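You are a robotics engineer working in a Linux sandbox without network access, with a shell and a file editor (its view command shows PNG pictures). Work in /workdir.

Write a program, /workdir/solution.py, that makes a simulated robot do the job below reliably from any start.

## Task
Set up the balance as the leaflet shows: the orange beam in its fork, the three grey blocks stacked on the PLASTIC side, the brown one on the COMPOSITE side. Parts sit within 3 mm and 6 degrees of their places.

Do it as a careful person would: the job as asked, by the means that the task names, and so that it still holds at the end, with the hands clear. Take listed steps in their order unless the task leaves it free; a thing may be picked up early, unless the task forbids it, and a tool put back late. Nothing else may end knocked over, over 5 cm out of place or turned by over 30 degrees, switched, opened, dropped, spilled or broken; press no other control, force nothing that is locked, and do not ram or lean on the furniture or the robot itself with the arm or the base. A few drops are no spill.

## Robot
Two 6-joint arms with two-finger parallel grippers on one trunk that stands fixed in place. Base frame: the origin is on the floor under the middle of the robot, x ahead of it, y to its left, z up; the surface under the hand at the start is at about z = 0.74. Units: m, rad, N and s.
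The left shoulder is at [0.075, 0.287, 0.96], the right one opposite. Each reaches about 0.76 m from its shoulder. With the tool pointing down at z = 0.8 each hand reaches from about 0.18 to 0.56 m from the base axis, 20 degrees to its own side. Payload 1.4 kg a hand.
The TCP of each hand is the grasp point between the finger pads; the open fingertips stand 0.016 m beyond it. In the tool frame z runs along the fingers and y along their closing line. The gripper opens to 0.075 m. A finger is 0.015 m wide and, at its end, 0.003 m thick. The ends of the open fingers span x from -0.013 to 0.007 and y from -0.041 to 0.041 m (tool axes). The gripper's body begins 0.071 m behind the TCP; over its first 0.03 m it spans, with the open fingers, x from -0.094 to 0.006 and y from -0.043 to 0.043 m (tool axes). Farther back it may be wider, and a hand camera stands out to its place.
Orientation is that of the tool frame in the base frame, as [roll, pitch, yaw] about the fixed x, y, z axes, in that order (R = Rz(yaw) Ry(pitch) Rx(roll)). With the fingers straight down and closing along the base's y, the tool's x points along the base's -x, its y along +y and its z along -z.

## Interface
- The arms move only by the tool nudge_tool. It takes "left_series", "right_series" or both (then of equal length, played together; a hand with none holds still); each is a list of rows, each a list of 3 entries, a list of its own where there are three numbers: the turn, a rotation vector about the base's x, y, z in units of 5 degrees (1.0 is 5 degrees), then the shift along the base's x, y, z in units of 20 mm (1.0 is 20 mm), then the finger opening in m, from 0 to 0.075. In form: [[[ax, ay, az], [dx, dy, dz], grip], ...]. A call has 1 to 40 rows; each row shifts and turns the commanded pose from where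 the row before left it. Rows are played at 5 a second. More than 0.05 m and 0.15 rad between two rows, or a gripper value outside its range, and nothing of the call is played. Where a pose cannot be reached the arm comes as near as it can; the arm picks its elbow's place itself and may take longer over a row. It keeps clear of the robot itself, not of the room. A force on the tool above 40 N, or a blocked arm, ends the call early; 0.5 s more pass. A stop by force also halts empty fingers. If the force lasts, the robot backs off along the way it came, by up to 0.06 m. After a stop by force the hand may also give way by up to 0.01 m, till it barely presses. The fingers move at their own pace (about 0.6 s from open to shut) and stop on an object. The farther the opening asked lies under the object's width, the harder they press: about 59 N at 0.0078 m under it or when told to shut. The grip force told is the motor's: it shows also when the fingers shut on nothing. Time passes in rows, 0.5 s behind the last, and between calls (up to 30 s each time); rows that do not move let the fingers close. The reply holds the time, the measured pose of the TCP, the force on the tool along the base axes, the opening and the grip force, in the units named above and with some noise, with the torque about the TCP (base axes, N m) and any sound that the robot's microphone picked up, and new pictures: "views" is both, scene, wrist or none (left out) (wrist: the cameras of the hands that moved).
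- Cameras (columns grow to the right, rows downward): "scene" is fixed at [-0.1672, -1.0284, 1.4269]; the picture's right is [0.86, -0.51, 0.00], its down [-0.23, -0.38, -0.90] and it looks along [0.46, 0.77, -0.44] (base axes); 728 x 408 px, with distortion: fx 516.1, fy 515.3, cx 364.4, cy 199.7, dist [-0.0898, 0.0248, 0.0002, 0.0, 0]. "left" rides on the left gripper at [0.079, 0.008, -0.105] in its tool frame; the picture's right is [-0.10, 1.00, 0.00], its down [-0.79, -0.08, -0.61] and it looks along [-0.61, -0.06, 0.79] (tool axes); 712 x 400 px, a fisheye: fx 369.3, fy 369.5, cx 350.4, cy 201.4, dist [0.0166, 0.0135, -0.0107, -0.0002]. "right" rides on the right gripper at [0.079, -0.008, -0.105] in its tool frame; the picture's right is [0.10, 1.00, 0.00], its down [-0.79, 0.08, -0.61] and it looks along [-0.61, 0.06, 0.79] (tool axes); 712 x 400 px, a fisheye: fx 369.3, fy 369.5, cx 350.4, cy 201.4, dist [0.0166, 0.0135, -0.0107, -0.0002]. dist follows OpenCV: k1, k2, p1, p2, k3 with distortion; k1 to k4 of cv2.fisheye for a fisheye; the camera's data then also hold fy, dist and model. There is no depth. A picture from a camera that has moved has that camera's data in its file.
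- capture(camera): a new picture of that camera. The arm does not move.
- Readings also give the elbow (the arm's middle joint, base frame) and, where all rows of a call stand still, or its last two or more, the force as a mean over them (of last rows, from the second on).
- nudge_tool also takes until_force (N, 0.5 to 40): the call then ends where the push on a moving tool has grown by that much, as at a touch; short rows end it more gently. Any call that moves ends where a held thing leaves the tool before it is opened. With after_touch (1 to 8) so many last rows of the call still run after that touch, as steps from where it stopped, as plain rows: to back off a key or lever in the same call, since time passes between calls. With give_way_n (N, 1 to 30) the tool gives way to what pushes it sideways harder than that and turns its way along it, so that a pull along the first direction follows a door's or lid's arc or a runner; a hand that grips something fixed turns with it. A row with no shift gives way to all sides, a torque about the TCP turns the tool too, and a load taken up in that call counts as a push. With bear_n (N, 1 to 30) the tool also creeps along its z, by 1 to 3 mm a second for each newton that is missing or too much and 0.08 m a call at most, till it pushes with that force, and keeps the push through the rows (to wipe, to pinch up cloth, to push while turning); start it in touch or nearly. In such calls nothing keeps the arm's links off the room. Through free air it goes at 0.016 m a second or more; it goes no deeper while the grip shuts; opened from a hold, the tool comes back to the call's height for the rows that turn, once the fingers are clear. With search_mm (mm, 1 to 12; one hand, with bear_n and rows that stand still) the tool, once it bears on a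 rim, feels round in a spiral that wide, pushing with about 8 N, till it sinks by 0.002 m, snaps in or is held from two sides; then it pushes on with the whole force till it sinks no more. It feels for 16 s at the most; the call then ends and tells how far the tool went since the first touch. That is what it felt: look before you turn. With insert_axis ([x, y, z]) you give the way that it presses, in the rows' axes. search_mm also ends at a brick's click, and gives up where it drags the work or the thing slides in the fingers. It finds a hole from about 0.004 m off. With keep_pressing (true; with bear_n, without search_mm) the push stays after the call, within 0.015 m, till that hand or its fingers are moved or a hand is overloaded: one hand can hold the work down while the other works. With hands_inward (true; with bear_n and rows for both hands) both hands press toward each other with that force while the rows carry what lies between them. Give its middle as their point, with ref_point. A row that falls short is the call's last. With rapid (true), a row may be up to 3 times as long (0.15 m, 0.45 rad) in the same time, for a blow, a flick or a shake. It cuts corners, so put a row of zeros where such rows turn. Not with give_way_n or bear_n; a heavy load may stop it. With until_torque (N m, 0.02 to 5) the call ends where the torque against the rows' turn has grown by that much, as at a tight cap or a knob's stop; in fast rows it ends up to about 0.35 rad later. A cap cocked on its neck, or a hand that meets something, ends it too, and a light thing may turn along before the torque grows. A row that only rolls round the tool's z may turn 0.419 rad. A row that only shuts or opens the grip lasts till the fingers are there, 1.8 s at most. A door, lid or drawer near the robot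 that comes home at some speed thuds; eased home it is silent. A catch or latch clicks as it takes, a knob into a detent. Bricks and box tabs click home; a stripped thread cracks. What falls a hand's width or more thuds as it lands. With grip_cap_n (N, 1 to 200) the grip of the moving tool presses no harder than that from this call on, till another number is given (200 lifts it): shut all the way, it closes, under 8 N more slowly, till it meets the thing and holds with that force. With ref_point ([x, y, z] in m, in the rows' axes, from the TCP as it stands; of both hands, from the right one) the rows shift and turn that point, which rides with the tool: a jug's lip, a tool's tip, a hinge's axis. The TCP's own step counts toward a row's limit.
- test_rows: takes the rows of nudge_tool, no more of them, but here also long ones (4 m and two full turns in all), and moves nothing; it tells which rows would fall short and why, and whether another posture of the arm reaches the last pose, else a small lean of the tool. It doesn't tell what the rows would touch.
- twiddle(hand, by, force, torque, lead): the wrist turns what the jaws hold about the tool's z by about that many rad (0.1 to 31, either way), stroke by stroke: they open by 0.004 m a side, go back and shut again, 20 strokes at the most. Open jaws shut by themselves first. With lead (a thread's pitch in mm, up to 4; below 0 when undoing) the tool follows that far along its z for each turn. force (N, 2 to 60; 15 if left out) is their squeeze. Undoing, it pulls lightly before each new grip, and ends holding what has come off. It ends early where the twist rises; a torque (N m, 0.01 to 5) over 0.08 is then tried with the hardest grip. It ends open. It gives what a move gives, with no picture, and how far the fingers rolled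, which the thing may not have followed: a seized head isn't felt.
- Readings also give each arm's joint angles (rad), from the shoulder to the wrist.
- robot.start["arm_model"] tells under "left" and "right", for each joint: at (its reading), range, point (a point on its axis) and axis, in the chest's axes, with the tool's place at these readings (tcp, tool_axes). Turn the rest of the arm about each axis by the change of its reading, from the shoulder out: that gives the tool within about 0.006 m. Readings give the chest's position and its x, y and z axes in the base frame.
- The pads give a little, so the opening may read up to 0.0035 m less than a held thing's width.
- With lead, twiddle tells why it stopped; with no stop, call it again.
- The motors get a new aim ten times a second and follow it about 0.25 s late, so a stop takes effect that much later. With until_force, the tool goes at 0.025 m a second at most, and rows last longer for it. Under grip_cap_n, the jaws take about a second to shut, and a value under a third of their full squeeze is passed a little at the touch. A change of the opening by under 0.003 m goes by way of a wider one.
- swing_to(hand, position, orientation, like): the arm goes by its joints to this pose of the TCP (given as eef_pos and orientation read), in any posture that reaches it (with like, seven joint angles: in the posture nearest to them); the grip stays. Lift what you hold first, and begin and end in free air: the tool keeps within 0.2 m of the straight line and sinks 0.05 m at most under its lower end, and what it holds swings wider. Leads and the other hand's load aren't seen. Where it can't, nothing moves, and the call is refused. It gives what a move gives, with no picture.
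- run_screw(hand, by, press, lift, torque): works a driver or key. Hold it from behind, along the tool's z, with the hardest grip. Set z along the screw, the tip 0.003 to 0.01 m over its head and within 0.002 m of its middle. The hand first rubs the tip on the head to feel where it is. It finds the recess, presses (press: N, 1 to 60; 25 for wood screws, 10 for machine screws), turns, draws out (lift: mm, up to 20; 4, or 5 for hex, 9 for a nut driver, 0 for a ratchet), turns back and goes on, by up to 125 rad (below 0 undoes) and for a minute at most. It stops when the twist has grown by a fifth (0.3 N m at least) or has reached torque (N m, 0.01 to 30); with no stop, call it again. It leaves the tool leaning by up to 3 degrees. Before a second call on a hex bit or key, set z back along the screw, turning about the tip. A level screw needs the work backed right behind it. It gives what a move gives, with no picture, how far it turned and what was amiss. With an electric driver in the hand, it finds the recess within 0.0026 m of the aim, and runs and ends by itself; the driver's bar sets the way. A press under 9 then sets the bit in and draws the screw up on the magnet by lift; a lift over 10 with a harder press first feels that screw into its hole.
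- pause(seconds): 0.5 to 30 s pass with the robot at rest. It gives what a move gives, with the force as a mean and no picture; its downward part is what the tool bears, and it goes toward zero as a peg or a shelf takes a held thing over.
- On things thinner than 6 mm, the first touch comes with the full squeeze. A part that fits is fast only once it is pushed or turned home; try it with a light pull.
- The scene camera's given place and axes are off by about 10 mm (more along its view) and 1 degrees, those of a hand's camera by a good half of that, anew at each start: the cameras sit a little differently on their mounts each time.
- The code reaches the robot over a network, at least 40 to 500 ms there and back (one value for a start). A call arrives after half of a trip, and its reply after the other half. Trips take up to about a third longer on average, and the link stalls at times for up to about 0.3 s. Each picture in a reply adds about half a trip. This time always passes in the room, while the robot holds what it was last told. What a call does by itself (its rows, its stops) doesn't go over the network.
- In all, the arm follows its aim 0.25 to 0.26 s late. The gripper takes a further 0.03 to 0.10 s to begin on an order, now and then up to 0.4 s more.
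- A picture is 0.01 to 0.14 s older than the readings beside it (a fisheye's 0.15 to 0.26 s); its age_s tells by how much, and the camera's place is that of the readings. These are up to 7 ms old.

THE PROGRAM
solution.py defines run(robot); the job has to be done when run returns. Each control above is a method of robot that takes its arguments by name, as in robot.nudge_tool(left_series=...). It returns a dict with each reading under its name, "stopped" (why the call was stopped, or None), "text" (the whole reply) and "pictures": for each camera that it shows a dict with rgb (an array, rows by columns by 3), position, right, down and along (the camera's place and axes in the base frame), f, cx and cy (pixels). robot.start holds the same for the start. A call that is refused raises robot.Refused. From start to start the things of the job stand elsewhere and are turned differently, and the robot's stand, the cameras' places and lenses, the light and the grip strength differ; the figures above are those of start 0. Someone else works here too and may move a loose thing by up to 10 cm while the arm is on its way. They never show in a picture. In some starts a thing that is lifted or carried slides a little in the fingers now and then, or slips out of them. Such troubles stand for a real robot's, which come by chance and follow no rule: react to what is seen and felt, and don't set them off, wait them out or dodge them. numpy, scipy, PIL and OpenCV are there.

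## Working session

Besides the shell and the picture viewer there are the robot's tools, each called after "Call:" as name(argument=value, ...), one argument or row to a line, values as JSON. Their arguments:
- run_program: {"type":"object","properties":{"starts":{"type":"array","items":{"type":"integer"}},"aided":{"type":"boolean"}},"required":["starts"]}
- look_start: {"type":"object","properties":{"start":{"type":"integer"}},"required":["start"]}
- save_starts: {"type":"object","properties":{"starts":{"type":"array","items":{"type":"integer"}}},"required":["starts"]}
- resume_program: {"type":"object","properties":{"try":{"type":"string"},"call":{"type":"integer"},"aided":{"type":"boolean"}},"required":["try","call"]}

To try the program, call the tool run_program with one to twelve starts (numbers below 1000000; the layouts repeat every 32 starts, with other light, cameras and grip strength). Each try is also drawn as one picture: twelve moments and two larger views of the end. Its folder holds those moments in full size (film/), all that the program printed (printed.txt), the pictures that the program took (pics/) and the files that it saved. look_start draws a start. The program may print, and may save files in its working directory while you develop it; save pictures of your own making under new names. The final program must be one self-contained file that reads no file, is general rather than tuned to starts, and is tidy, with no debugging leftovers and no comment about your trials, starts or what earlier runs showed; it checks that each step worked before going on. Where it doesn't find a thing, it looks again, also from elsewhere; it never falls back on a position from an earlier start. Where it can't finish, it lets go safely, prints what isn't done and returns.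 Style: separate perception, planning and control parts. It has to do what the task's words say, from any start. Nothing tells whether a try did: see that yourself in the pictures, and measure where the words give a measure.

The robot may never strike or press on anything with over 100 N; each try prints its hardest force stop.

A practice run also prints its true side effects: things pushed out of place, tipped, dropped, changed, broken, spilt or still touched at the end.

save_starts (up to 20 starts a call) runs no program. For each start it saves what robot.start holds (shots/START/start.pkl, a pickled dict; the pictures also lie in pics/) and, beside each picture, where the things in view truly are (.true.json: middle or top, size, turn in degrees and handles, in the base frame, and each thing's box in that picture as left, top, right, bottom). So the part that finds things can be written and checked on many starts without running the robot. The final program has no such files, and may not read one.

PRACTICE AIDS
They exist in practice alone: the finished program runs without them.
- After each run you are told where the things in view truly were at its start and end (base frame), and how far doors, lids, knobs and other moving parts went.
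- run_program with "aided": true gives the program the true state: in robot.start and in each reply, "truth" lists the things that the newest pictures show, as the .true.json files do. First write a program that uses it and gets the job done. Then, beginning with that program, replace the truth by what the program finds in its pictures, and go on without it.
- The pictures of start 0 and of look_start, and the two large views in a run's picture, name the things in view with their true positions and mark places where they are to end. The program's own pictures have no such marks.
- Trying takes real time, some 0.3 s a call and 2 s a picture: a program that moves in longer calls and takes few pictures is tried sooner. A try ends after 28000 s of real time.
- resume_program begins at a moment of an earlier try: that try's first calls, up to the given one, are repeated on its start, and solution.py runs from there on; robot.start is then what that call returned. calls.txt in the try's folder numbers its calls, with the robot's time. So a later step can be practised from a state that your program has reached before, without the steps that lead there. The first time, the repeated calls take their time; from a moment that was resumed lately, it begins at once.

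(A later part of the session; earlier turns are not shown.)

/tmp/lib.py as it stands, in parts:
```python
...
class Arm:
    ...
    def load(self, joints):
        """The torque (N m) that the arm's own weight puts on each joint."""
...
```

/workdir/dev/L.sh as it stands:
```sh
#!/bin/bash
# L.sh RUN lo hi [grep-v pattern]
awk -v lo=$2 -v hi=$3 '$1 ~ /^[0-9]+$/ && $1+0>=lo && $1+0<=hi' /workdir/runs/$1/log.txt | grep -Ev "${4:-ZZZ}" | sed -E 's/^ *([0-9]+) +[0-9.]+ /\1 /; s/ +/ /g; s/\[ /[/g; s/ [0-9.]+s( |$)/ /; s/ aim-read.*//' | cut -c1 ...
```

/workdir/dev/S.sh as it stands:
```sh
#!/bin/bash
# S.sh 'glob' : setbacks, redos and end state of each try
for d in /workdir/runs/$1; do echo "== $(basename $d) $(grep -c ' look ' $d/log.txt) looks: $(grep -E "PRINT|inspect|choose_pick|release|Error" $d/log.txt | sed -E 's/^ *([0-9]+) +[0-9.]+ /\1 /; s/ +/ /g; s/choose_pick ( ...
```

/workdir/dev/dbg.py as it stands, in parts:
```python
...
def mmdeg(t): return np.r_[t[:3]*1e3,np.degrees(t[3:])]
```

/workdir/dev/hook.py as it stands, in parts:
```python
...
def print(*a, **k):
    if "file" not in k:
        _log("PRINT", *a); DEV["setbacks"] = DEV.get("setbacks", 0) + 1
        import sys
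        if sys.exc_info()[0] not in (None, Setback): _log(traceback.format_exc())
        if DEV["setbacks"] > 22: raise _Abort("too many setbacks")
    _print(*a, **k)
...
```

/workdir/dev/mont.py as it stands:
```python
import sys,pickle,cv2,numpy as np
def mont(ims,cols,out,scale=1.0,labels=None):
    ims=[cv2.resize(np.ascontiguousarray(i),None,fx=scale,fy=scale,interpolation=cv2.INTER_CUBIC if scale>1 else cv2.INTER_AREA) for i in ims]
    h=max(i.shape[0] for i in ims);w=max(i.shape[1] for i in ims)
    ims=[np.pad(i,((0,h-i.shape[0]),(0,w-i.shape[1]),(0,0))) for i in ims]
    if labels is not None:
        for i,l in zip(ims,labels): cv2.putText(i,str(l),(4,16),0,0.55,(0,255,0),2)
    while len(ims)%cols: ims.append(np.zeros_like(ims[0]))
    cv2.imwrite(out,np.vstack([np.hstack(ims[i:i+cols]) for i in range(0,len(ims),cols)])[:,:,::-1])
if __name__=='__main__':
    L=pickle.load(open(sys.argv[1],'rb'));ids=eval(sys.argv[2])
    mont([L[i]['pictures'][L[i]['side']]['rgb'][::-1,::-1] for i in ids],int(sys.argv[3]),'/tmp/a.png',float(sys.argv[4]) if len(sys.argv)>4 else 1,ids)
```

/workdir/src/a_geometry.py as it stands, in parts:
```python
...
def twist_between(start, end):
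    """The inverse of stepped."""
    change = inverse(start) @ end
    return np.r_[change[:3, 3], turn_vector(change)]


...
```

```bash
cd /workdir; export OMP_NUM_THREADS=1; md5sum solution.py; dev/S.sh '031*'; dev/L.sh 031_start1015 60 215 "route|move" | cut -c1-220
```

```text
132be47a1e0ff1c1b01163d250e608ab  solution.py
== 031_start1015 231 looks:  25l3be+ 59?be 62r1br+ 93l0gr 132 ! grey would not go to its place._ 148l1gr 191 ! grey would not go to its place. 213 ! grey would not go to its place. 229 ! grey would not go to its place._ 242l6gr 253 ! grey has been moved. 256l6gr 265 ! grey has been moved. 268l7gr 277 ! grey has been moved. 280l7gr 289 ! grey has been moved. 292l0gr 324 ! grey would not go to its place. 340 ! grey would not go to its place. 354 ! grey would not go to its place._ 368?br 371l1gr 398 ! grey would not go to its place. 432 ! grey would not go to its place. 456 ! grey would not go to its place._ 469l6gr 478 ! g
== 031_start1047 134 looks:  18l8be+ 50?be 53l3be+ 80?be 83r1br+ 119l0gr 131 ! left SLIP 137l0gr 146 ! left SLIP 149l0gr+ 175l0gr+ 204?gr 207r0gr_ 228l0gr+ 266?gr 269l0gr+ 297?gr 300l0gr+ 329?gr 332l0gr+ 361?gr
== 031_start1079 90 looks:  18l8be+ 49?be 52l3be+ 74?be 77r1br+ 103l0gr+ 141l0gr+ 166?gr 169r0gr_ 192l0gr 198 ! grey is no longer where it was. 200?br 203l0gr+ 235?gr
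== 031_start215 108 looks:  18l8be+ 57?be 60l3be+ 96?be 99l3be+ 127?be 130r1br+ 158l0gr+ 194l0gr+ 222?gr 225r0gr_ 248l0gr+ 293?gr
== 031_start23 96 looks:  18l8be+ 45?be 48r1br+ 87l0gr 93 ! grey is no longer where it was. 95?br 98l0gr+ 134l0gr+ 158?gr 161l0gr+ 183?gr 186r0gr_ 209l0gr+ 253?gr
== 031_start55 89 looks:  18l8be+ 64?be 67l3be+ 88?be 91r1br+ 118l0gr+ 154l0gr+ 175?gr 178r0gr_ 201l0gr+ 236?gr
62 look l [-1.1 -0.2 -0.8 -0.1 -0.1 0.2] st:0.89/392 br:1.00/160 gr:0.99/86 be:0.98/401 | beam [-0.3 -0.7 0.5 0.2 0. 0.2]
62 review 1 placed be[-0.3 -0.7 0.5 0.2 0. 0.2] 
62 fetch the brown block on the COMPOSITE tray
62 choose_pick right brown at [543.8 -258.5 750. ] grasp 1 turned 0 
66 look r [-0.9 -1.7 -0.2 0.3 0.9 -0.2] st:0.92/415 br:1.00/115 gr:0.99/160 be:0.96/396 gr:0.98/166 | beam [0.7 -0.4 0.3 -0.4 0. 0. ]
68 look r [0.5 -1.1 0. -0. -0. -0. ] st:0.90/418 br:1.00/142 gr:0.90/160 gr:1.00/56 be:0.99/360 gr:0.97/145 | beam [-0.1 0.3 -0.2 -0.5 0.1 0.3]
68 align True [0.3 -0.2 0.1 0. 0.4 0.1] 
70 look r [-0.9 0.1 1. 0.1 -0.1 -0.2] st:0.91/427 br:1.00/90 gr:0.98/87 gr:0.99/76 be:0.82/283 gr?:0.52/42 | beam [0.7 -0.8 -0. 0.3 -0.2 0.4]
70 align True [1.2 -0.4 1.3 0.1 0.3 -0.3] 
70 take right brown 
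71 shut 44.3 
73 look r [2.2 -0.8 -0.7 -0. 0.3 0.2] st:0.94/420 br:1.00/78 gr:0.91/123 gr:1.00/52 be:0.94/391 gr:0.89/56 | beam [-0.2 0.1 0.1 -0.2 0.2 0.4] inhand [1. -0.1 1.6 -0.1 0.2 0. ]
73 deliver right the brown block on the COMPOSITE tray
75 look r [1.9 0.6 0.8 0.3 -0.5 -0.3] st:0.97/426 br:0.92/78 gr:0.98/91 be:0.98/264 gr:0.99/81 | beam [0.3 -1.3 0.5 0. -0.1 -0.2] inhand [1.1 -0.1 1.6 -0.2 0.2 -0.1]
77 look r [-0.6 0.4 -1.1 -0.2 0.2 0. ] st:0.97/419 br:0.95/77 be:1.00/285 | beam [0.1 -0.3 -0. -0.1 0.1 0.2] load [-2.1 1.1 26.9 -0.2 0.1 0.3] inhand [1.1 -0.1 1.6 -0.2 0.2 -0. ]
77 align True [-2.1 1.1 1.9 -0.2 0.1 0.3] 
77 put_in_tray right brown beam 
79 look r [0. -0. -0.1 0.1 -0.1 -0. ] st:0.97/426 br:0.93/76 be:0.99/279 | beam [0.1 -0.4 0. -0.1 0. 0.2] load [-0.2 1.5 15.7 3.8 4.5 0.2] inhand [1.3 -0. 1.7 -0.3 -0. 0.1]
79 align True [1.1 0.1 -0.3 -0.2 0. 0.2] 
82 look r [0.9 -0.5 0.5 0.1 0.2 -0. ] st:0.96/458 br:0.95/76 be:0.99/256 | beam [0.5 -0.4 0.1 0.2 3.9 0.3] load [-1. -1.5 5.4 3.8 5. -0.4] inhand [1.5 -0. 1.7 -0.3 -0.2 0. ]
84 look r [-0.7 -0.2 -0.4 -0. -0.2 -0. ] st:0.97/460 br:0.89/76 be:1.00/256 | beam [0.5 -0.4 0.1 0.1 3.6 0.5] load [0.6 -0.9 5.3 4.3 4.4 -0.8] inhand [1.6 -0. 1.7 -0.4 -0.2 0. ]
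84 align True [-0.3 -0.6 0.5 -0.1 -0.1 -0.9] 
86 look r [0.4 -0.4 0.9 0. 0.1 -0. ] st:0.98/451 br:0.84/55 gr:1.00/41 be:0.96/233 | beam [0.1 -0.5 0.1 0.2 3.8 1.1] load [0.1 -0.2 2. 0.7 -0.2 -1.2] inhand [1.5 -0.1 1.6 -0.3 -0.1 -0.1]
88 look r [0.1 -0.4 0.2 0.1 0. -0. ] st:0.98/450 br:0.87/55 gr:1.00/43 be:0.93/233 | beam [0.2 -0.3 0.1 0.3 3.8 0.7] load [-0.5 -0.2 1.9 0.5 -0.6 -0.8] inhand [1.3 -0. 1.7 -0.2 -0.1 -0.1]
90 look r [-1.1 0.4 -0.6 -0.1 -0.1 0.1] st:0.98/453 br:0.84/55 gr:1.00/44 be:0.95/232 | beam [0.1 -0.4 0.1 0. 3.8 0.2] load [-0.9 0.5 1.4 0. -0.1 -0.4] inhand [1.3 0. 1.6 -0.2 -0. -0.1]
90 release right brown beam 
91 let_go 70.5 
93 look r [1.1 0.4 0.4 0. 0. -0.1] st:0.94/471 br:0.97/118 be:0.98/332 | beam [0.4 -0.6 0.2 0. 3.8 0.3]
93 review 2 placed be[0.4 -0.6 0.2 0. 3.8 0.3] br[-0.2 0.8 -0.5 -0. -0.1 -0.1] 
93 fetch grey block 1 on the PLASTIC tray
93 choose_pick left grey at [500.5 171.1 750. ] grasp 0 turned 0 
97 look l [4.4 4.5 -2.3 -0.2 0.3 0. ] st:0.84/434 br:1.00/42 be:0.83/319 gr:0.93/135 | beam [0.2 -0.5 0.3 0. 3.7 0.2]
99 look l [0.2 -0.6 0.3 0. -0.1 -0.1] st:0.77/387 gr:1.00/23 be:0.96/220 gr:0.97/142 | beam [0. 0.5 -0.2 -0.3 3.7 0.3]
99 align True [-2.4 1. 0.5 -0.6 0.5 0.4] 
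101 look l [-0.3 0.8 -0.1 0.3 0.2 0.3] st:0.79/345 be:0.94/139 gr:0.96/135 | beam [0.6 0.3 0. -0.6 3.6 0.5]
101 align True [-0.7 0.3 -0.1 -0.6 0.6 0.6] 
101 take left grey 
102 shut 44.4 
104 look l [0.7 0.5 1. -0.1 -0. 0. ] st:0.82/362 be:0.82/140 gr:0.68/111 | beam [0.6 0.7 -0.1 -0.6 3.6 0.5] inhand [2.2 1.7 1.2 -3.6 -0.1 -0. ]
104 deliver left grey block 1 on the PLASTIC tray
106 look l [-0.7 -2. 0.4 -0. 0. -0.2] st:0.72/392 br:1.00/103 be:0.88/187 gr:0.84/76 | beam [0.3 -0.3 0.6 -0.2 4. 0.3] inhand [-5. 4.4 7.8 -3.5 -7. -0.9]
109 look l [-1.3 0.2 -1.7 -0.1 -0.1 -0.1] st:0.96/340 be:0.88/254 gr:0.93/107 | beam [0.2 -0.2 0.1 0. 3.8 0.6] load [6.5 -0. 31.9 1.3 -6.9 5.1] inhand [-0.2 6.1 3.9 0.7 -0.2 2.6]
113 look l [0.8 0.2 1.2 0.1 -0.1 0.1] st:0.97/398 br:1.00/44 be:0.85/270 gr:0.80/123 | beam [0.1 -0.4 0.2 -0.1 3.7 0.4] load [1.1 0.8 25. 0.1 -0.1 0.3] inhand [-0.1 6.2 3.9 0.8 -0.2 2.7]
113 align True [1.1 0.8 0. 0.1 -0.1 0.3] 
113 put_in_tray left grey beam 
116 look l [-0.6 -0.2 -1.1 -0.2 -0. -0. ] st:0.97/414 br:1.00/53 be:0.85/268 gr:0.85/123 | beam [0.2 -0.4 0.1 -0. 3.9 0.6] load [-0.7 -0.6 18.2 -4.1 4.4 -0.1] inhand [-0. 6.4 3.9 0.8 -0.3 2.7]
118 look l [0.3 0.4 -0.3 0. -0.1 -0.1] st:0.97/414 br:0.98/53 be:0.86/257 gr:0.84/123 | beam [0.1 -0.5 0.3 -0. 3.9 0.6] load [-1.1 -0.8 16.8 -4.2 4.4 -0. ] inhand [0.1 6.5 3.7 0.8 -0.3 2.8]
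118 align True [0.2 0.5 0.8 -0.2 -0.1 -0.1] 
122 look l [-0.7 -0.5 0.1 0.2 -0. 0.2] st:0.98/407 br:1.00/46 be:0.84/238 gr:0.83/109 | beam [-0.1 -0.3 0.1 0.1 3.7 -1.4] load [-1.5 -1.7 9.5 -4.1 4.1 1.8] inhand [0.3 6.5 4. 0.9 -0.5 3. ]
126 look l [0.1 -0.4 -0.1 -0.1 0.1 -0.1] st:0.98/402 br:1.00/47 be:0.75/251 gr:0.82/95 | beam [-0.1 0.1 0.1 -0. 2.7 -1.4] load [-1.6 2.1 6. -2.5 5.4 0.4] inhand [0.3 6.5 4. 0.9 -0.5 3.1]
130 look l [0.6 0.3 0.2 -0.2 0.1 0. ] st:0.98/401 br:0.96/47 be:0.73/247 gr:0.88/93 | beam [-0. 0.1 0.1 0.2 2.8 -1.4] load [-1.6 2.1 5.7 -2.4 5.2 0.2] inhand [0.3 6.5 4. 0.8 -0.5 3.1]
130 align False [-2.2 0.6 -2.9 0.4 0.7 0.1] 
132 look l [0.2 0.4 0.6 -0. 0. -0.1] st:0.96/385 br:0.98/43 be:0.76/234 gr:0.93/88 | beam [-0.2 0.5 1. 3.8 3.4 -1.3] load [-2.7 1.3 4.9 0.3 3. 0.9] inhand [0.2 6.4 4.2 0.8 -0.6 3. ]
132 PRINT Setback: the grey would not go to its place.
132 recover
135 look l [0.9 -0.1 0.4 0.1 0. 0. ] st:0.98/409 br:1.00/47 be:0.91/317 gr:0.94/106 | beam [-0.4 0.9 0.1 -0.1 3.8 0. ] inhand [-0.2 6.5 3.7 0.8 -0.1 2.7]
135 deliver left grey block 1 on the PLASTIC tray
135 waiting_place [654.7 315.6 750. ] 0 
137 look l [-1. 0.5 -1.5 0. -0.1 -0. ] st:0.98/234 be:0.99/240 gr:0.83/123 | beam [-0.8 0.3 0.5 -0. 3.7 -0.1] inhand [-0.3 6.4 3.8 0.9 -0.1 2.7]
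139 look l [-0.3 0. 0.1 0.1 0. -0. ] st:0.95/200 be:0.81/229 gr:0.97/110 | beam [0. 1.5 0.6 -0.1 3.3 -0.2] inhand [4.6 8.1 -3.3 0.2 0.7 2. ]
141 look l [1.2 0. 1.4 -0. 0.1 -0. ] st:0.96/212 be:0.87/226 gr:0.96/110 | beam [-0.1 1.4 0.8 0. 3.2 -0.2] inhand [4.7 8.2 -3.3 0.2 0.7 2. ]
143 look l [0.2 0.2 0.1 -0. -0. 0.1] st:0.96/219 be:0.88/232 gr:0.98/109 | beam [-0.3 1.4 0.6 -0.1 3.3 -0.1] inhand [4.6 8.1 -3.3 0.2 0.7 2.1]
143 align True [-0.4 -0.2 1.2 0.5 -0.2 -0.2] 
145 look l [-1.2 -0.4 -0.9 0.1 -0.1 -0.1] st:0.92/210 be:0.73/191 gr:0.99/109 | beam [-0.7 0.4 -0.4 -0.4 3.9 -0.3] inhand [4.8 8.5 -3.5 0.6 0.7 2.1]
145 align True [-0.6 -0.6 0.7 0.4 0.3 0.3] 
145 release left grey 
146 let_go 70.1 
148 look l [0.9 0.2 0.9 0. 0.1 0.1] st:0.95/257 be:0.85/215 gr:0.95/142 | beam [-0.9 0.5 0.6 -0.2 3.4 -0.3]
148 review 2 placed be[-0.9 0.5 0.6 -0.2 3.4 -0.3] br[-0.2 0.8 -0.2 0. 0.1 -0. ] 
148 fetch grey block 1 on the PLASTIC tray
148 choose_pick left grey at [648.2 316. 750. ] grasp 1 turned 0 
151 look l [-0.1 -0. -1.6 -0.4 0.1 0.1] st:0.97/291 be:0.98/248 gr:0.97/117 | beam [-0.8 0.3 0.6 -0.2 3.8 -0.1]
153 look l [-1.3 0.2 0.7 0.4 -0.2 -0.1] st:0.99/256 be:0.84/220 gr:0.99/142 | beam [-0.4 1.3 0.6 0.1 3.3 -0.1]
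155 look l [1.3 -0.3 0.8 -0. 0.1 -0. ] st:0.99/259 be:0.82/215 gr:1.00/142 | beam [-0.6 1.7 0.6 -0.5 3.2 0.1]
159 look l [0.3 0.2 0.3 0. 0.1 -0. ] st:0.99/259 be:0.78/217 gr:1.00/142 | beam [-0.2 1.7 0.7 -0.1 3.2 -0.1]
159 align True [1.2 -0.2 0.3 -0.2 0.4 -0.5] 
162 look l [-1.1 0. -1. -0.1 -0.1 -0.1] st:0.94/236 be:0.77/180 gr:1.00/99 | beam [0.1 1.8 0.4 0.1 3.6 0.2]
164 look l [-0.2 -0.1 0. 0.1 -0.1 0. ] st:0.95/238 be:0.76/157 gr:1.00/92 | beam [0.1 1.8 0.5 0.2 3.5 0.1]
164 align True [-1.1 0.2 0. -0.2 -0.3 -0.4] 
164 take left grey 
165 shut 44.3 
167 look l [1.5 -0.1 1. -0.1 0.2 0. ] st:0.96/215 be:0.79/226 gr:0.73/82 | beam [-0.5 0.7 -0.3 -0.4 3.8 -0.1] inhand [3.2 -1.2 -3.6 0.3 -0.4 1.6]
167 deliver left grey block 1 on the PLASTIC tray
169 look l [-0.2 -0.2 0.4 -0. 0.1 0.1] st:0.79/415 br:1.00/104 gr:0.95/59 be:0.88/222 gr:0.75/71 | beam [-0.7 -0.3 0.5 0. 3.9 0.3] inhand [2.4 0.7 -6.5 0.2 -5.2 0.8]
172 look l [-1.6 0. -1.2 -0.1 -0.2 0. ] st:0.98/370 br:1.00/46 be:0.86/291 gr:0.66/87 | beam [-0.4 0.9 0. 0. 3.8 0.1] load [-6.4 2.5 33.8 1.7 -4.6 2. ] inhand [0.9 0.4 -0.9 2. -1.2 1.3]
175 look l [0.1 -0.1 -0.2 0.1 0. 0. ] st:0.96/378 br:1.00/55 be:0.89/270 gr:0.73/56 | beam [-0.5 0.9 0. -0. 3.8 0. ] load [-4.7 -2. 21.9 -0.1 6. -0.1] inhand [-0.6 1.2 1.1 1.7 -7.1 1.5]
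178 look l [1.4 -0.2 0.7 0. 0.1 0. ] st:0.98/358 br:1.00/44 be:0.88/269 gr:0.79/56 | beam [-0.4 0.8 0. 0.1 3.9 0.1] load [-6.3 -1.8 23.3 -0.1 3.2 -0.4] inhand [-4.9 2.4 6.6 1.6 -9.2 1.4]
178 align False [-6.3 -1.8 -1.7 -0.1 3.2 -0.4] 
178 put_in_tray left grey beam 
180 look l [-1.6 0.4 -0.6 -0.1 -0.1 -0. ] st:0.99/354 br:0.97/33 be:0.90/268 gr:0.65/52 | beam [-0.4 1. -0.1 0.1 3.9 0.1] load [-4.1 -1.9 18.9 -4.4 5.7 -0.8] inhand [-6.9 2.6 8.9 0.6 -10.7 1.1]
182 look l [-0.1 -0.1 -0.6 0. -0.1 0. ] st:0.99/348 be:0.90/259 gr:0.82/56 | beam [-0.4 0.8 0.1 0.2 3.9 0.2] load [4.2 -1.1 16.6 -2.6 3.4 0.3] inhand [-3.4 3.4 5.6 2.3 -9. 0.1]
185 look l [1.7 0.2 1.2 -0. 0.1 -0.1] st:0.98/364 br:0.92/25 be:0.88/257 gr:0.82/73 | beam [-0.4 0.8 0. 0.1 3.9 0.1] load [3. 0.5 17.8 -5.7 -1.9 1.3] inhand [-0.7 2.5 3.4 1.5 -2.6 1.9]
189 look l [-0.8 0.5 -0.5 0. -0. 0. ] st:0.97/378 br:0.94/51 be:0.88/257 gr:0.82/83 | beam [-0.4 0.9 0. 0.1 3.8 0.1] load [-1.5 -4. 16.9 -4.4 3.6 -2.3] inhand [-1.4 4.5 3.3 -0.1 -2.1 0.3]
191 look l [-0.7 -0.6 -0.2 0.1 -0. 0.1] st:0.98/369 br:1.00/43 be:0.86/261 gr:0.80/74 | beam [-0.4 1. -0. -0.1 3.8 0. ] load [2.4 -2.6 16.2 -4.2 3.9 0.2] inhand [0.2 5.5 0.9 0.3 -1.8 0.5]
191 align False [3.7 -1.2 0.4 -0.2 -0.6 0.1] 
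191 PRINT Setback: the grey would not go to its place.
191 recover
194 look l [1.7 0.1 1.6 0.3 -0.1 -0.1] st:0.96/386 br:1.00/55 be:0.94/341 gr:0.87/75 | beam [-0.3 1.2 -0.2 0.1 3.6 -0.2] inhand [-0.1 5.6 0.7 0.3 -1.6 0.5]
194 deliver left grey block 1 on the PLASTIC tray
196 look l [-1.7 -0. -1.3 -0.2 0. -0.1] st:0.91/421 br:1.00/104 be:0.86/236 gr:0.88/74 | beam [-0.6 0.2 0.3 0.2 3.8 0.1] inhand [-0. 5.5 0.7 0.3 -1.6 0.4]
198 look l [0. -0.6 -0.5 -0.1 0. 0. ] st:0.96/359 br:1.00/42 be:0.89/270 gr:0.89/74 | beam [-0.4 1. -0. -0. 3.8 0.1] load [-0.1 -1. 25. 0.2 -0.3 -0. ] inhand [0. 5.7 0.7 0.3 -1.6 0.4]
198 align True [-0.1 -1. -0. 0.2 -0.3 -0. ] 
198 put_in_tray left grey beam 
200 look l [0.1 0.4 -0. 0.1 0.1 0. ] st:0.98/376 br:1.00/45 be:0.84/270 gr:0.85/74 | beam [-0.5 0.8 0.1 0. 3.8 0. ] load [-1.5 -0.5 17.2 -3.8 4.4 -0.1] inhand [0. 5.5 0.7 0.2 -1.7 0.4]
200 align True [-0.3 0.8 1.2 0.2 -0.1 -0.1] 
203 look l [0.2 0.1 0.1 -0. -0.1 0. ] st:0.98/367 br:1.00/40 be:0.87/237 gr:0.85/74 | beam [-0. 0.9 0. 0.1 3.9 -1.1] load [-3.2 0.7 6.4 -4.2 5.1 1.5] inhand [0.6 5.5 0.9 0.2 -2.1 0.6]
207 look l [0.2 -0.1 0.1 -0. 0.1 0. ] st:0.97/389 br:1.00/42 be:0.87/233 gr:0.89/74 | beam [-0.1 1. 0. 0.1 3.4 -1.5] load [-2.3 1.4 5.9 -3.7 5.3 0.4] inhand [0.8 5.5 0.9 0.2 -2.1 0.7]
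211 look l [0.2 -0.1 -0. 0. 0. 0.1] st:0.97/390 br:1.00/42 be:0.86/233 gr:0.86/74 | beam [-0. 1. 0. 0.2 3.3 -1.5] load [-2.2 1.3 5.8 -3.5 5.3 0.4] inhand [0.8 5.5 0.9 0.2 -2.1 0.7]
211 align False [-2.8 0.1 -1.8 -0.2 0.7 0.4] 
213 look l [0.5 0.3 0.6 0.1 0.1 0. ] st:0.98/371 br:0.94/35 be:0.84/209 gr:0.85/55 | beam [-0.3 2.4 1.1 3.4 2.1 -0.7] load [-2.4 1. 4. 2.1 2.3 0. ] inhand [0.6 5.8 0.7 0.3 -1.9 0.6]
213 PRINT Setback: the grey would not go to its place.
213 recover
```

View /workdir/runs/031_start1015/film.png

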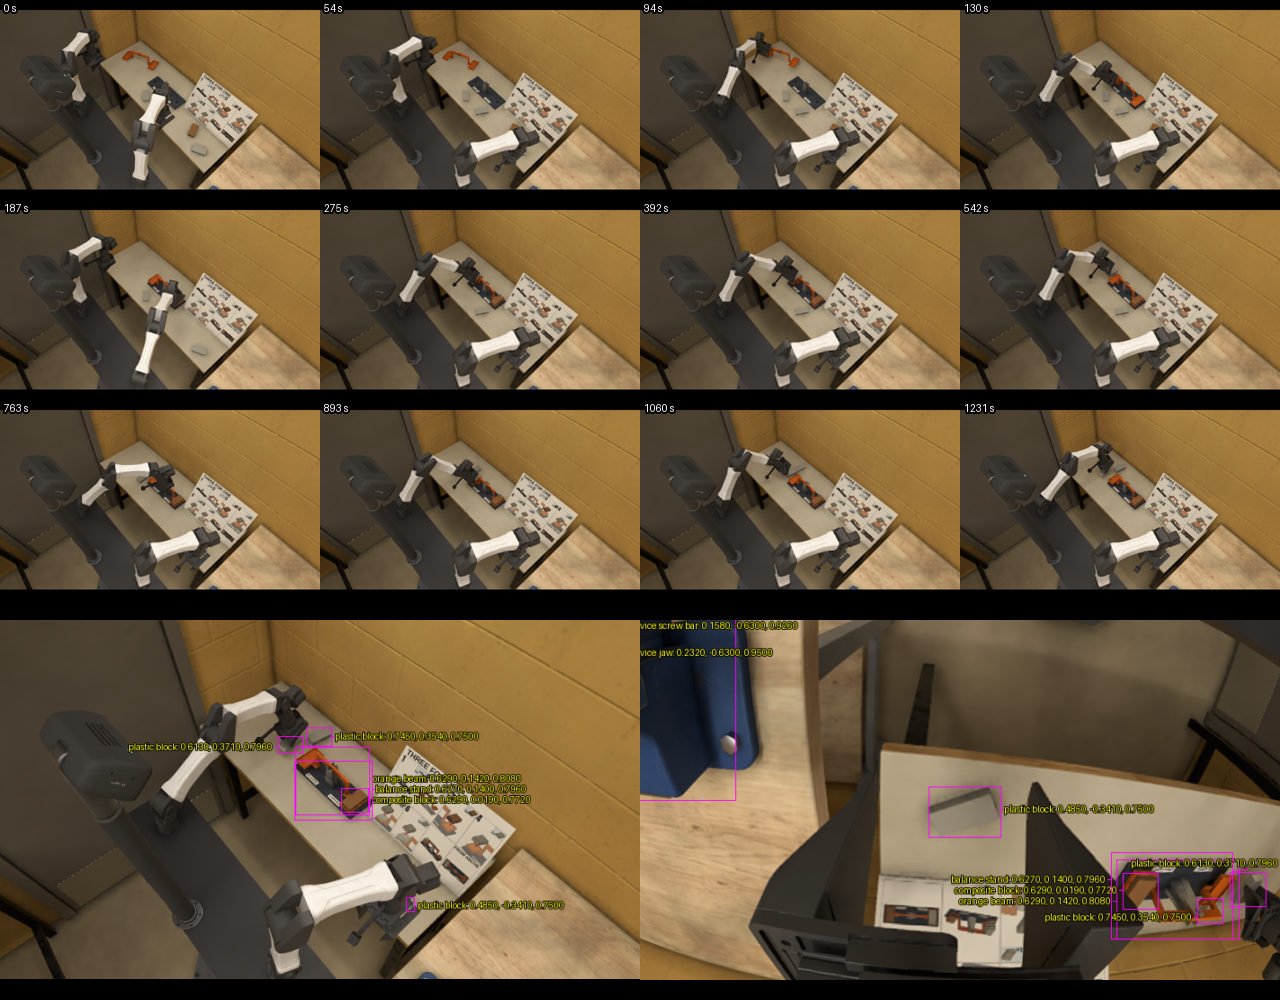

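```bash
cd /workdir; export OMP_NUM_THREADS=1; dev/L.sh 031_start1015 0 60 "route|move" | cut -c1-200; cat dev/v.py; cat dev/rp.py; cat dev/rel.py | head -30; cat dev/hook.py | cut -c1-220 | head -60
```

```text
6 look l [0. -0. 0. 0. 0. 0.] 
8 look l [0. 0. 0. -0. 0. -0.] 
10 look l [0. 0. 0. 0. 0. -0.] 
13 look r [13.5 -24.9 4.9 -2.1 0.8 0.5] st:0.86/577 br:1.00/142 
15 look r [-3.5 -3.3 -1.7 0.4 0.4 0. ] st:0.88/585 gr:0.99/160 gr:0.98/186 
17 look r [0.3 0.1 -2.8 0.4 0.2 0.1] st:0.87/522 br:0.98/186 gr:0.97/186 gr:0.99/186 le:1.00/66 be:0.95/460 
20 look l [-28.9 -25.7 2.1 0.7 2.7 1.8] st:0.88/562 gr:0.99/186 be:1.00/274 gr:0.94/160 
22 look l [2.7 2.9 1.1 -0.7 -0.4 0.1] st:0.69/228 gr:1.00/186 be:0.99/464 gr:0.86/118 
24 look l [0.3 2.2 -0.3 -0.5 -0.1 0.1] st:0.83/227 br:0.96/186 gr:0.89/142 be:1.00/455 gr:0.98/186 
25 fetch the beam in its fork
25 choose_pick left beam at [710.2 486.1 812. ] grasp 3 turned 180 
28 look l [-2.7 -3. -2.9 0.9 0.9 -0.5] be:0.97/449 
31 look l [-0. -0.8 0.3 -0. -0. 0. ] be:0.94/374 
31 align True [0.4 0.4 2.8 0.1 0.4 -0.6] 
35 look l [1.1 -0.2 1.1 0. -0. 0. ] be:0.96/310 
35 align True [-1.7 -0.1 -0.5 -0.4 -0.6 -0.3] 
35 take left beam 
36 shut 52.7 
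39 look l [0. 0. 0. -0. -0. -0.] be:0.77/294 inhand [-0.7 4.6 -2.1 -0.7 -0.7 -0.4]
39 deliver left the beam in its fork
42 look l [-4. 1.1 -1. -0.5 0.1 0.3] st:0.94/489 be:0.89/270 inhand [-0.7 8.1 -2.3 0.2 -5.3 0.1]
44 look l [-2.9 -1. 0.7 -0. -0. 0.1] st:0.97/532 be:0.90/270 inhand [-0.7 8.2 -2.3 0.2 -5.3 0.1]
47 look l [1.2 0. 1.1 -0. 0.1 -0.1] st:0.94/542 be:0.90/270 inhand [-0.7 8.2 -2.3 0.2 -5.3 0.1]
49 look l [0.3 -0.2 0.3 -0. 0.1 0. ] st:0.96/543 be:0.90/270 inhand [-0.7 8.2 -2.3 0.2 -5.3 0.1]
49 align True [0.2 -0.3 -1.6 -0.3 0.4 -0.2] 
52 look l [-1.3 0.1 -1.1 -0. -0.1 -0. ] st:0.95/539 be:0.90/270 inhand [-0.6 8.2 -2.4 0.2 -5.4 0.1]
52 align True [0.2 -0.2 1.3 -0.2 0.4 -0.2] 
54 look l [-0.3 -0.2 0.5 0.1 0. 0. ] st:0.89/432 be:0.89/256 gr:1.00/34 inhand [-0.6 8.2 -2.5 0.2 -5.3 0.1]
54 align True [0.4 0.2 -0.4 0.1 0.2 -0.2] 
56 look l [0.3 0.3 -0.3 -0.1 -0. -0.1] st:0.88/395 be:0.85/244 gr:1.00/37 inhand [-0.7 8.1 -2.5 0.2 -5.3 0.1]
56 align True [0.1 0.2 -0.7 0.1 0. 0.1] 
56 release left beam stand 
57 let_go 69.6 
59 look l [-0.2 -0.3 0.4 0. -0. -0.1] st:0.94/427 be:0.93/340 | beam [-0.1 -0.2 0. -0.1 0.1 0.3]
59 inspect beam
from rp import *
ims=[]
for a in sys.argv[2:]:
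    r,ns=a.split(':');R=Run(r)
    ims+=[R.show(n,'after',z=0.9 if sys.argv[1][0]=='3' else 1.3,plain='p' in sys.argv[1]) for n in eval(ns+',')]
sheet(ims,int(sys.argv[1][0]))
"""replay helpers: R=Run('012_start2'); sc,hand,H=R.state(n,'after')"""
from dbg import *
globals().update(load())
from PIL import Image
class FakeRobot:
    Refused=ValueError
    def __init__(s,st): s.start=st
    def capture(s,camera): return dict(pictures={camera:s.pic})
class Run:
    def __init__(s,name):
        s.dir=sorted(glob.glob(f'/workdir/runs/{name}'))[-1];d=pickle.load(open(s.dir+'/dev.pkl','rb'));s.__dict__.update(d);s.by={o['n']:o for o in s.obs}
        ns=[int(l.split()[0]) for l in open(s.dir+'/calls.txt') if 'capture' in l];fs=sorted((f for f in glob.glob(s.dir+'/pics/*.png') if '/000_' not in f),key=lambda f:int(f.split('/')[-1].split('_')[0]));s.files=dict(zip(ns,fs))
    def state(s,n,when='after'):
        o=s.by[n];S=o[when];rb=FakeRobot(s.start);job=Job(rb);H=job.hands;sc=job.scene
        rb.pic=dict(o['pic'],rgb=np.array(Image.open(s.files[n]).convert('RGB')))
        for h,d in zip(H,S['hands']):
            h.tool.local=d['tool'];h.width=d['width'];h.tool.shape=hand_shape(round(d['width']*1e3));h.camera.local=d['cam'];h.reading=d['reading'];h.aim=d['aim'];h.grip=d['grip']
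            c=h.calibration;c.errors,c.covariance,c.remainder,c.begun=d['cal'][:4]
        sc.things=[Body(SHAPES[nm],loc,name=nm) for nm,loc,_,_ in S['things']];al=[h.tool for h in H]+sc.things
        for t,(_,_,p,lost) in zip(sc.things,S['things']): t.parent=None if p is None else al[p];t.lost=lost
        if S['ground']: sc.ground=Ground(S['ground'][0]);sc.ground.box=S['ground'][1].copy()
        h=H[o['side']=='right'];s.job=job;s.view=View(rb.pic,h.camera);return sc,h
    def show(s,n,when='after',z=1.5,redo=False,plain=False,gamma=0.7):
        sc,h=s.state(n,'before' if redo else when)
        if redo: sc.observe(h)
        im=np.ascontiguousarray(overlay(s.view,[] if plain else sc.present+[h.tool],z,gamma=gamma));cv2.putText(im,str(n),(5,20),0,0.7,(255,255,0),2);return im
def sheet(ims,cols=2,out='/tmp/a.png'):
    ims=ims+[ims[0]*0]*(-len(ims)%cols);cv2.imwrite(out,np.vstack([np.hstack(ims[i:i+cols]) for i in range(0,len(ims),cols)])[...,::-1])
if __name__=='__main__':
    R=Run(sys.argv[1]);o=sys.argv[3] if len(sys.argv)>3 else ''
    ns=eval(sys.argv[2]);sheet([R.show(n,'before' if 'b' in o else 'after',z=2.5 if len(ns)==1 else 1.3 if len(ns)<7 else 0.9,redo='r' in o,plain='p' in o) for n in ns],1 if len(ns)==1 else 2 if len(ns)<7 else 3)
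from dbg import *
globals().update(load('i'))
np.set_printoptions(precision=1,suppress=True,linewidth=200)
def poses(st):
    tools=[h['tool'] for h in st['hands']];T=st['things']
    def P(k): 
        if k<2: return tools[k]
        n,l,p,_=T[k-2]; return l if p is None else P(p)@l
    return [(T[k][0],P(k+2),T[k][2]) for k in range(len(T))]
def inbeam(B,M):
    L=inverse(B)@M; end=np.sign(L[0,3]); lev=max(0,round((L[2,3]*1e3+68-2)/20-.5))
    R=L[:3,:3]@turn((0,0,-np.round(yaw_of(L)/(np.pi/2))*np.pi/2))
    return lev,np.r_[(L[:3,3]-tray_place(end,lev)[:3,3])*1e3*(end,1,1),np.degrees(turn_vector(R))*(1,end,1)]
if __name__=='__main__':
  rows={}
  for r in sorted(glob.glob('/workdir/runs/'+sys.argv[1])):
    d=pickle.load(open(r+'/dev.pkl','rb'));O=d['obs']
    for a,b in zip(O,O[1:]):
        A,Bq=poses(a['after']),poses(b['after'])
        if len(A)!=len(Bq): continue
        ib=[k for k,t in enumerate(A) if t[0]=='beam']
        for k,(x,y) in enumerate(zip(A,Bq)):
            if ib and x[2] in (0,1) and y[2]==ib[0]+2:
                l,m=inbeam(A[ib[0]][1],x[1]);l2,m2=inbeam(Bq[ib[0]][1],y[1])
                S=A[0][1]@seat()
                rows.setdefault((x[0],l),[]).append(f"{r[-7:]:8s}{a['n']:4d} {a['side'][0]} held {m} after {m2[[0,1,5]]} d {(m2-m)[:2]} beam {mmdeg(twist_between(S,A[ib[0]][1]))[[1,4,5]]} {mmdeg(twist_between(S,Bq[ib[0]][1]))[[1,4,5]]}")
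  for k in rows:
    if len(sys.argv)<3 or str(k[1]) in sys.argv[2]: print(k,'(outward, far, up)');print('\n'.join(rows[k]).replace('[ ','[').replace('  ',' '))


# ---------------------------------------------------------------- DEV HOOK
import pickle, traceback, time
np.set_printoptions(precision=1, suppress=True, linewidth=250)
DEV = dict(log=open("log.txt", "w"), n=0, obs=[], truth=None, t=0.0, job=None, calls=[])
def _md(t): return np.r_[t[:3] * 1e3, np.degrees(t[3:])]
def _log(*a): print(f"{DEV['n']:4d} {DEV['t']:6.1f}", *a, file=DEV["log"], flush=True)
_print = print
def print(*a, **k):
    if "file" not in k:
        _log("PRINT", *a); DEV["setbacks"] = DEV.get("setbacks", 0) + 1
        import sys
        if sys.exc_info()[0] not in (None, Setback): _log(traceback.format_exc())
        if DEV["setbacks"] > 22: raise _Abort("too many setbacks")
    _print(*a, **k)
class _Abort(BaseException): pass
class _Robot:
    def __init__(s, robot): s.robot = robot; s.start = robot.start; s.Refused = robot.Refused
    def __getattr__(s, name):
        def call(**k):
            if DEV["n"] > 620: raise _Abort("too many calls")
            r = (DEV.get(name) or (lambda robot, **k: getattr(robot, name)(**k)))(s.robot, **k); DEV["n"] += 1; DEV["t"] = r.get("time_s", DEV["t"])
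            if name == "capture": DEV["truth"] = r.pop("truth", None); DEV["pic"] = {a: b for a, b in r["pictures"][k["camera"]].items() if a != "rgb"}
            else:
                DEV["calls"].append((DEV["n"], k, {a: b for a, b in r.items() if a not in ("pictures", "truth")}))
                extra = [l for l in r["text"].split("\n") if not l.startswith(("left_", "right_", "time_s", "chest")) and "joints allow" not in l and "stops so far" not in l]
                if r["stopped"] or extra: _log("  REPLY", r["stopped"], extra)
            return r
        return call
def _state(job):
    things = job.scene.things; tools = [h.tool for h in job.hands]
    return dict(things=[(t.name, t.local.copy(), None if t.parent is None else (tools + things).index(t.parent) if t.parent in tools + things else None, t.lost) for t in things],
                hands=[dict(tool=h.tool.local.copy(), width=h.width, cam=h.camera.local.copy(), mount=h.mount, reading=h.reading, aim=h.aim, grip=h.grip,
                            cal=(h.calibration.errors.copy(), h.calibration.covariance.copy(), h.calibration.remainder.copy(), h.calibration.begun)) for h in job.hands],
                ground=None if job.scene.ground is None else (job.scene.ground.frame, job.scene.ground.box.copy()))
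_MATCH = {}
_fit = Fit.__init__
def _fit_logged(s, *a, **k):
    _fit(s, *a, **k); _MATCH.update({b: (s.match[b], s.seen[b]) for b in s.match})
Fit.__init__ = _fit_logged
_observe = Scene.observe
def _observe_logged(s, hand, *a, **k):
    job = DEV["job"]; before = _state(job); pred = hand.tool.local; t0 = time.process_time(); _MATCH.clear()
    seen = _observe(s, hand, *a, **k)
    DEV["obs"].append(dict(n=DEV["n"], side=hand.side, before=before, after=_state(job), truth=DEV["truth"], pic=DEV["pic"], seen=[s.things.index(t) for t in seen if t in s.things]))
    _log(f"  look {hand.side[0]}", _md(twist_between(pred, hand.tool.local)), " ".join(f"{t.name[:2]}{'' if t in seen else '?'}{'LOST' if t.lost else 'ASKEW' if is_askew(t) else ''}:{_MATCH[t][0]:.2f}/{_MATCH[t][1]}" for
    return seen
def _rel(job, hand, seen):
    beam, load, out = job.scene.one("beam"), job.scene.load_of(hand), ""
    if beam in seen and beam.parent and beam.parent.name == "stand":
        out += f"| beam {_md(twist_between(seat(), beam.local))}"
        if load in seen and len(job.placed) < 5:
            t = Body(load.shape, inverse(beam.pose) @ load.pose); m = misfit(t, STEPS[len(job.placed)])
            if np.abs(m[:3]).max() < 0.04: out += f" load {_md(m)}"
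    if load in seen: out += f" inhand {_md(twist_between(job.pick.grasp.tool, inverse(load.local)))}"
    return out
Scene.observe = _observe_logged
def _trace(cls, name, after=None):
    f = getattr(cls, name, None)
```

```bash
cd /workdir/dev; export OMP_NUM_THREADS=1; cat > mounts.py <<'E'
from rel import *
rows=[]
for r in sorted(glob.glob('/workdir/runs/'+sys.argv[1])):
    if not os.path.exists(r+'/dev.pkl'): continue
    O=pickle.load(open(r+'/dev.pkl','rb'))['obs']
    for k,h in enumerate(O[-1]['after']['hands']):
        d=mmdeg(twist_between(h['mount'],h['cam']));rows.append((np.linalg.norm(d[:3]),r.split('/')[-1],k,d))
D=np.array([r[3] for r in rows]);print('mean',D.mean(0).round(2),'sd',D.std(0).round(2),len(D))
for r in sorted(rows,key=lambda r:-r[0])[:12]+[r for r in rows if '1015' in r[1]]: print(r[1],r[2],r[3].round(1))
E
python mounts.py '0[23]*'
```

```text
mean [-0.1 -0.2 -0.4  0.   0.1  0. ] sd [3.5 3.5 6.7 0.3 0.2 0.4] 228
026_start163 0 [ 0.9  4.5 19.3  0.7 -0.  -0.1]
021_start62 0 [  1.3  -1.4 -17.2   0.2   0.4   0.2]
025_start151 1 [ -4.7   4.  -15.8   0.1  -0.2  -0.6]
021_start36 0 [-1.7  0.5 16.1  0.7  0.2 -0.2]
024_start115 1 [  0.7  -1.6 -15.9  -0.3   0.4   0.3]
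025_start155 1 [  2.7   5.2 -13.9  -0.5   0.3   0.1]
025_start141 1 [ -4.8   0.3 -14.2   0.2   0.    0.2]
020_start60 1 [ -0.5   3.9 -14.4   0.2   0.2   0.1]
027_start193 1 [-0.6 -6.1 13.4  0.2  0.3 -0. ]
022_start78 0 [ 4.4  2.4 13.9 -0.4  0.  -0.7]
021_start40 1 [ -5.2  -3.6 -13.   -0.3   0.2   0.2]
031_start215 1 [ -5.3   0.7 -13.2  -0.1   0.1   0.2]
031_start1015 0 [ 2.9 -3.1 -8.5  0.1  0.  -0.2]
031_start1015 1 [-0.4 -2.9 -7.8  0.3  0.2 -0.2]
```

```bash
cd /workdir/dev; export OMP_NUM_THREADS=1; python v.py 2 031_start1015:6,20,104,113; sed -n 1,40p dbg.py | cut -c1-200
```

```text
import sys,pickle,glob,os,time
sys.path.insert(0,'/workdir/dev')
from mont import mont
import numpy as np,cv2
np.set_printoptions(precision=2,suppress=True,linewidth=200)
G={}
def load(upto='z'):
    names=[n for n in sorted(os.listdir('/workdir/src')) if n[0]<=upto]
    src=''.join(open(f'/workdir/src/{n}').read() for n in names);open('/tmp/lib.py','w').write(src)
    exec(compile(src,'/tmp/lib.py','exec'),G);return G
def overlay(view,bodies,z=2,crop=None,gamma=0.8,reach=2):
    im=cv2.resize(np.clip(255*(view.rgb.clip(0)/255.)**gamma,0,255).astype(np.uint8),None,fx=z,fy=z,interpolation=cv2.INTER_CUBIC);U=[]
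    for b in bodies:
        idx,_,u,n,_=G['visible_edges'](view,b,bodies);lk=b.shape.look[idx]
        if not len(idx): continue
        f,w=view.edges(u,n,lk,reach);ok=((w>0)&(np.abs(f)<1)).any(1)
        u=(u+.5)*z-.5
        if crop is b or (isinstance(crop,list) and b in crop): U.append(u)
        for p,ok in zip(u,ok): cv2.circle(im,(int(p[0]*16),int(p[1]*16)),int(6+3*z),(0,255,0) if ok else (255,0,255),-1,cv2.LINE_AA,4)
    if U:
        U=np.vstack(U);a=np.maximum(U.min(0)-20,0).astype(int);b=(U.max(0)+20).astype(int);im=im[a[1]:b[1],a[0]:b[0]]
    return im[::-1,::-1]
def campose(pic):
    from scipy.spatial.transform import Rotation
    M=np.eye(4);M[:3,:3]=Rotation.from_matrix(np.array([pic['right'],pic['down'],pic['along']]).T).as_matrix();M[:3,3]=pic['position'];return M
def toolpose(r,side):
    from scipy.spatial.transform import Rotation
    M=np.eye(4);M[:3,:3]=Rotation.from_euler('xyz',r[side+'_orientation']).as_matrix();M[:3,3]=r[side+'_eef_pos'];return M
def mmdeg(t): return np.r_[t[:3]*1e3,np.degrees(t[3:])]
```

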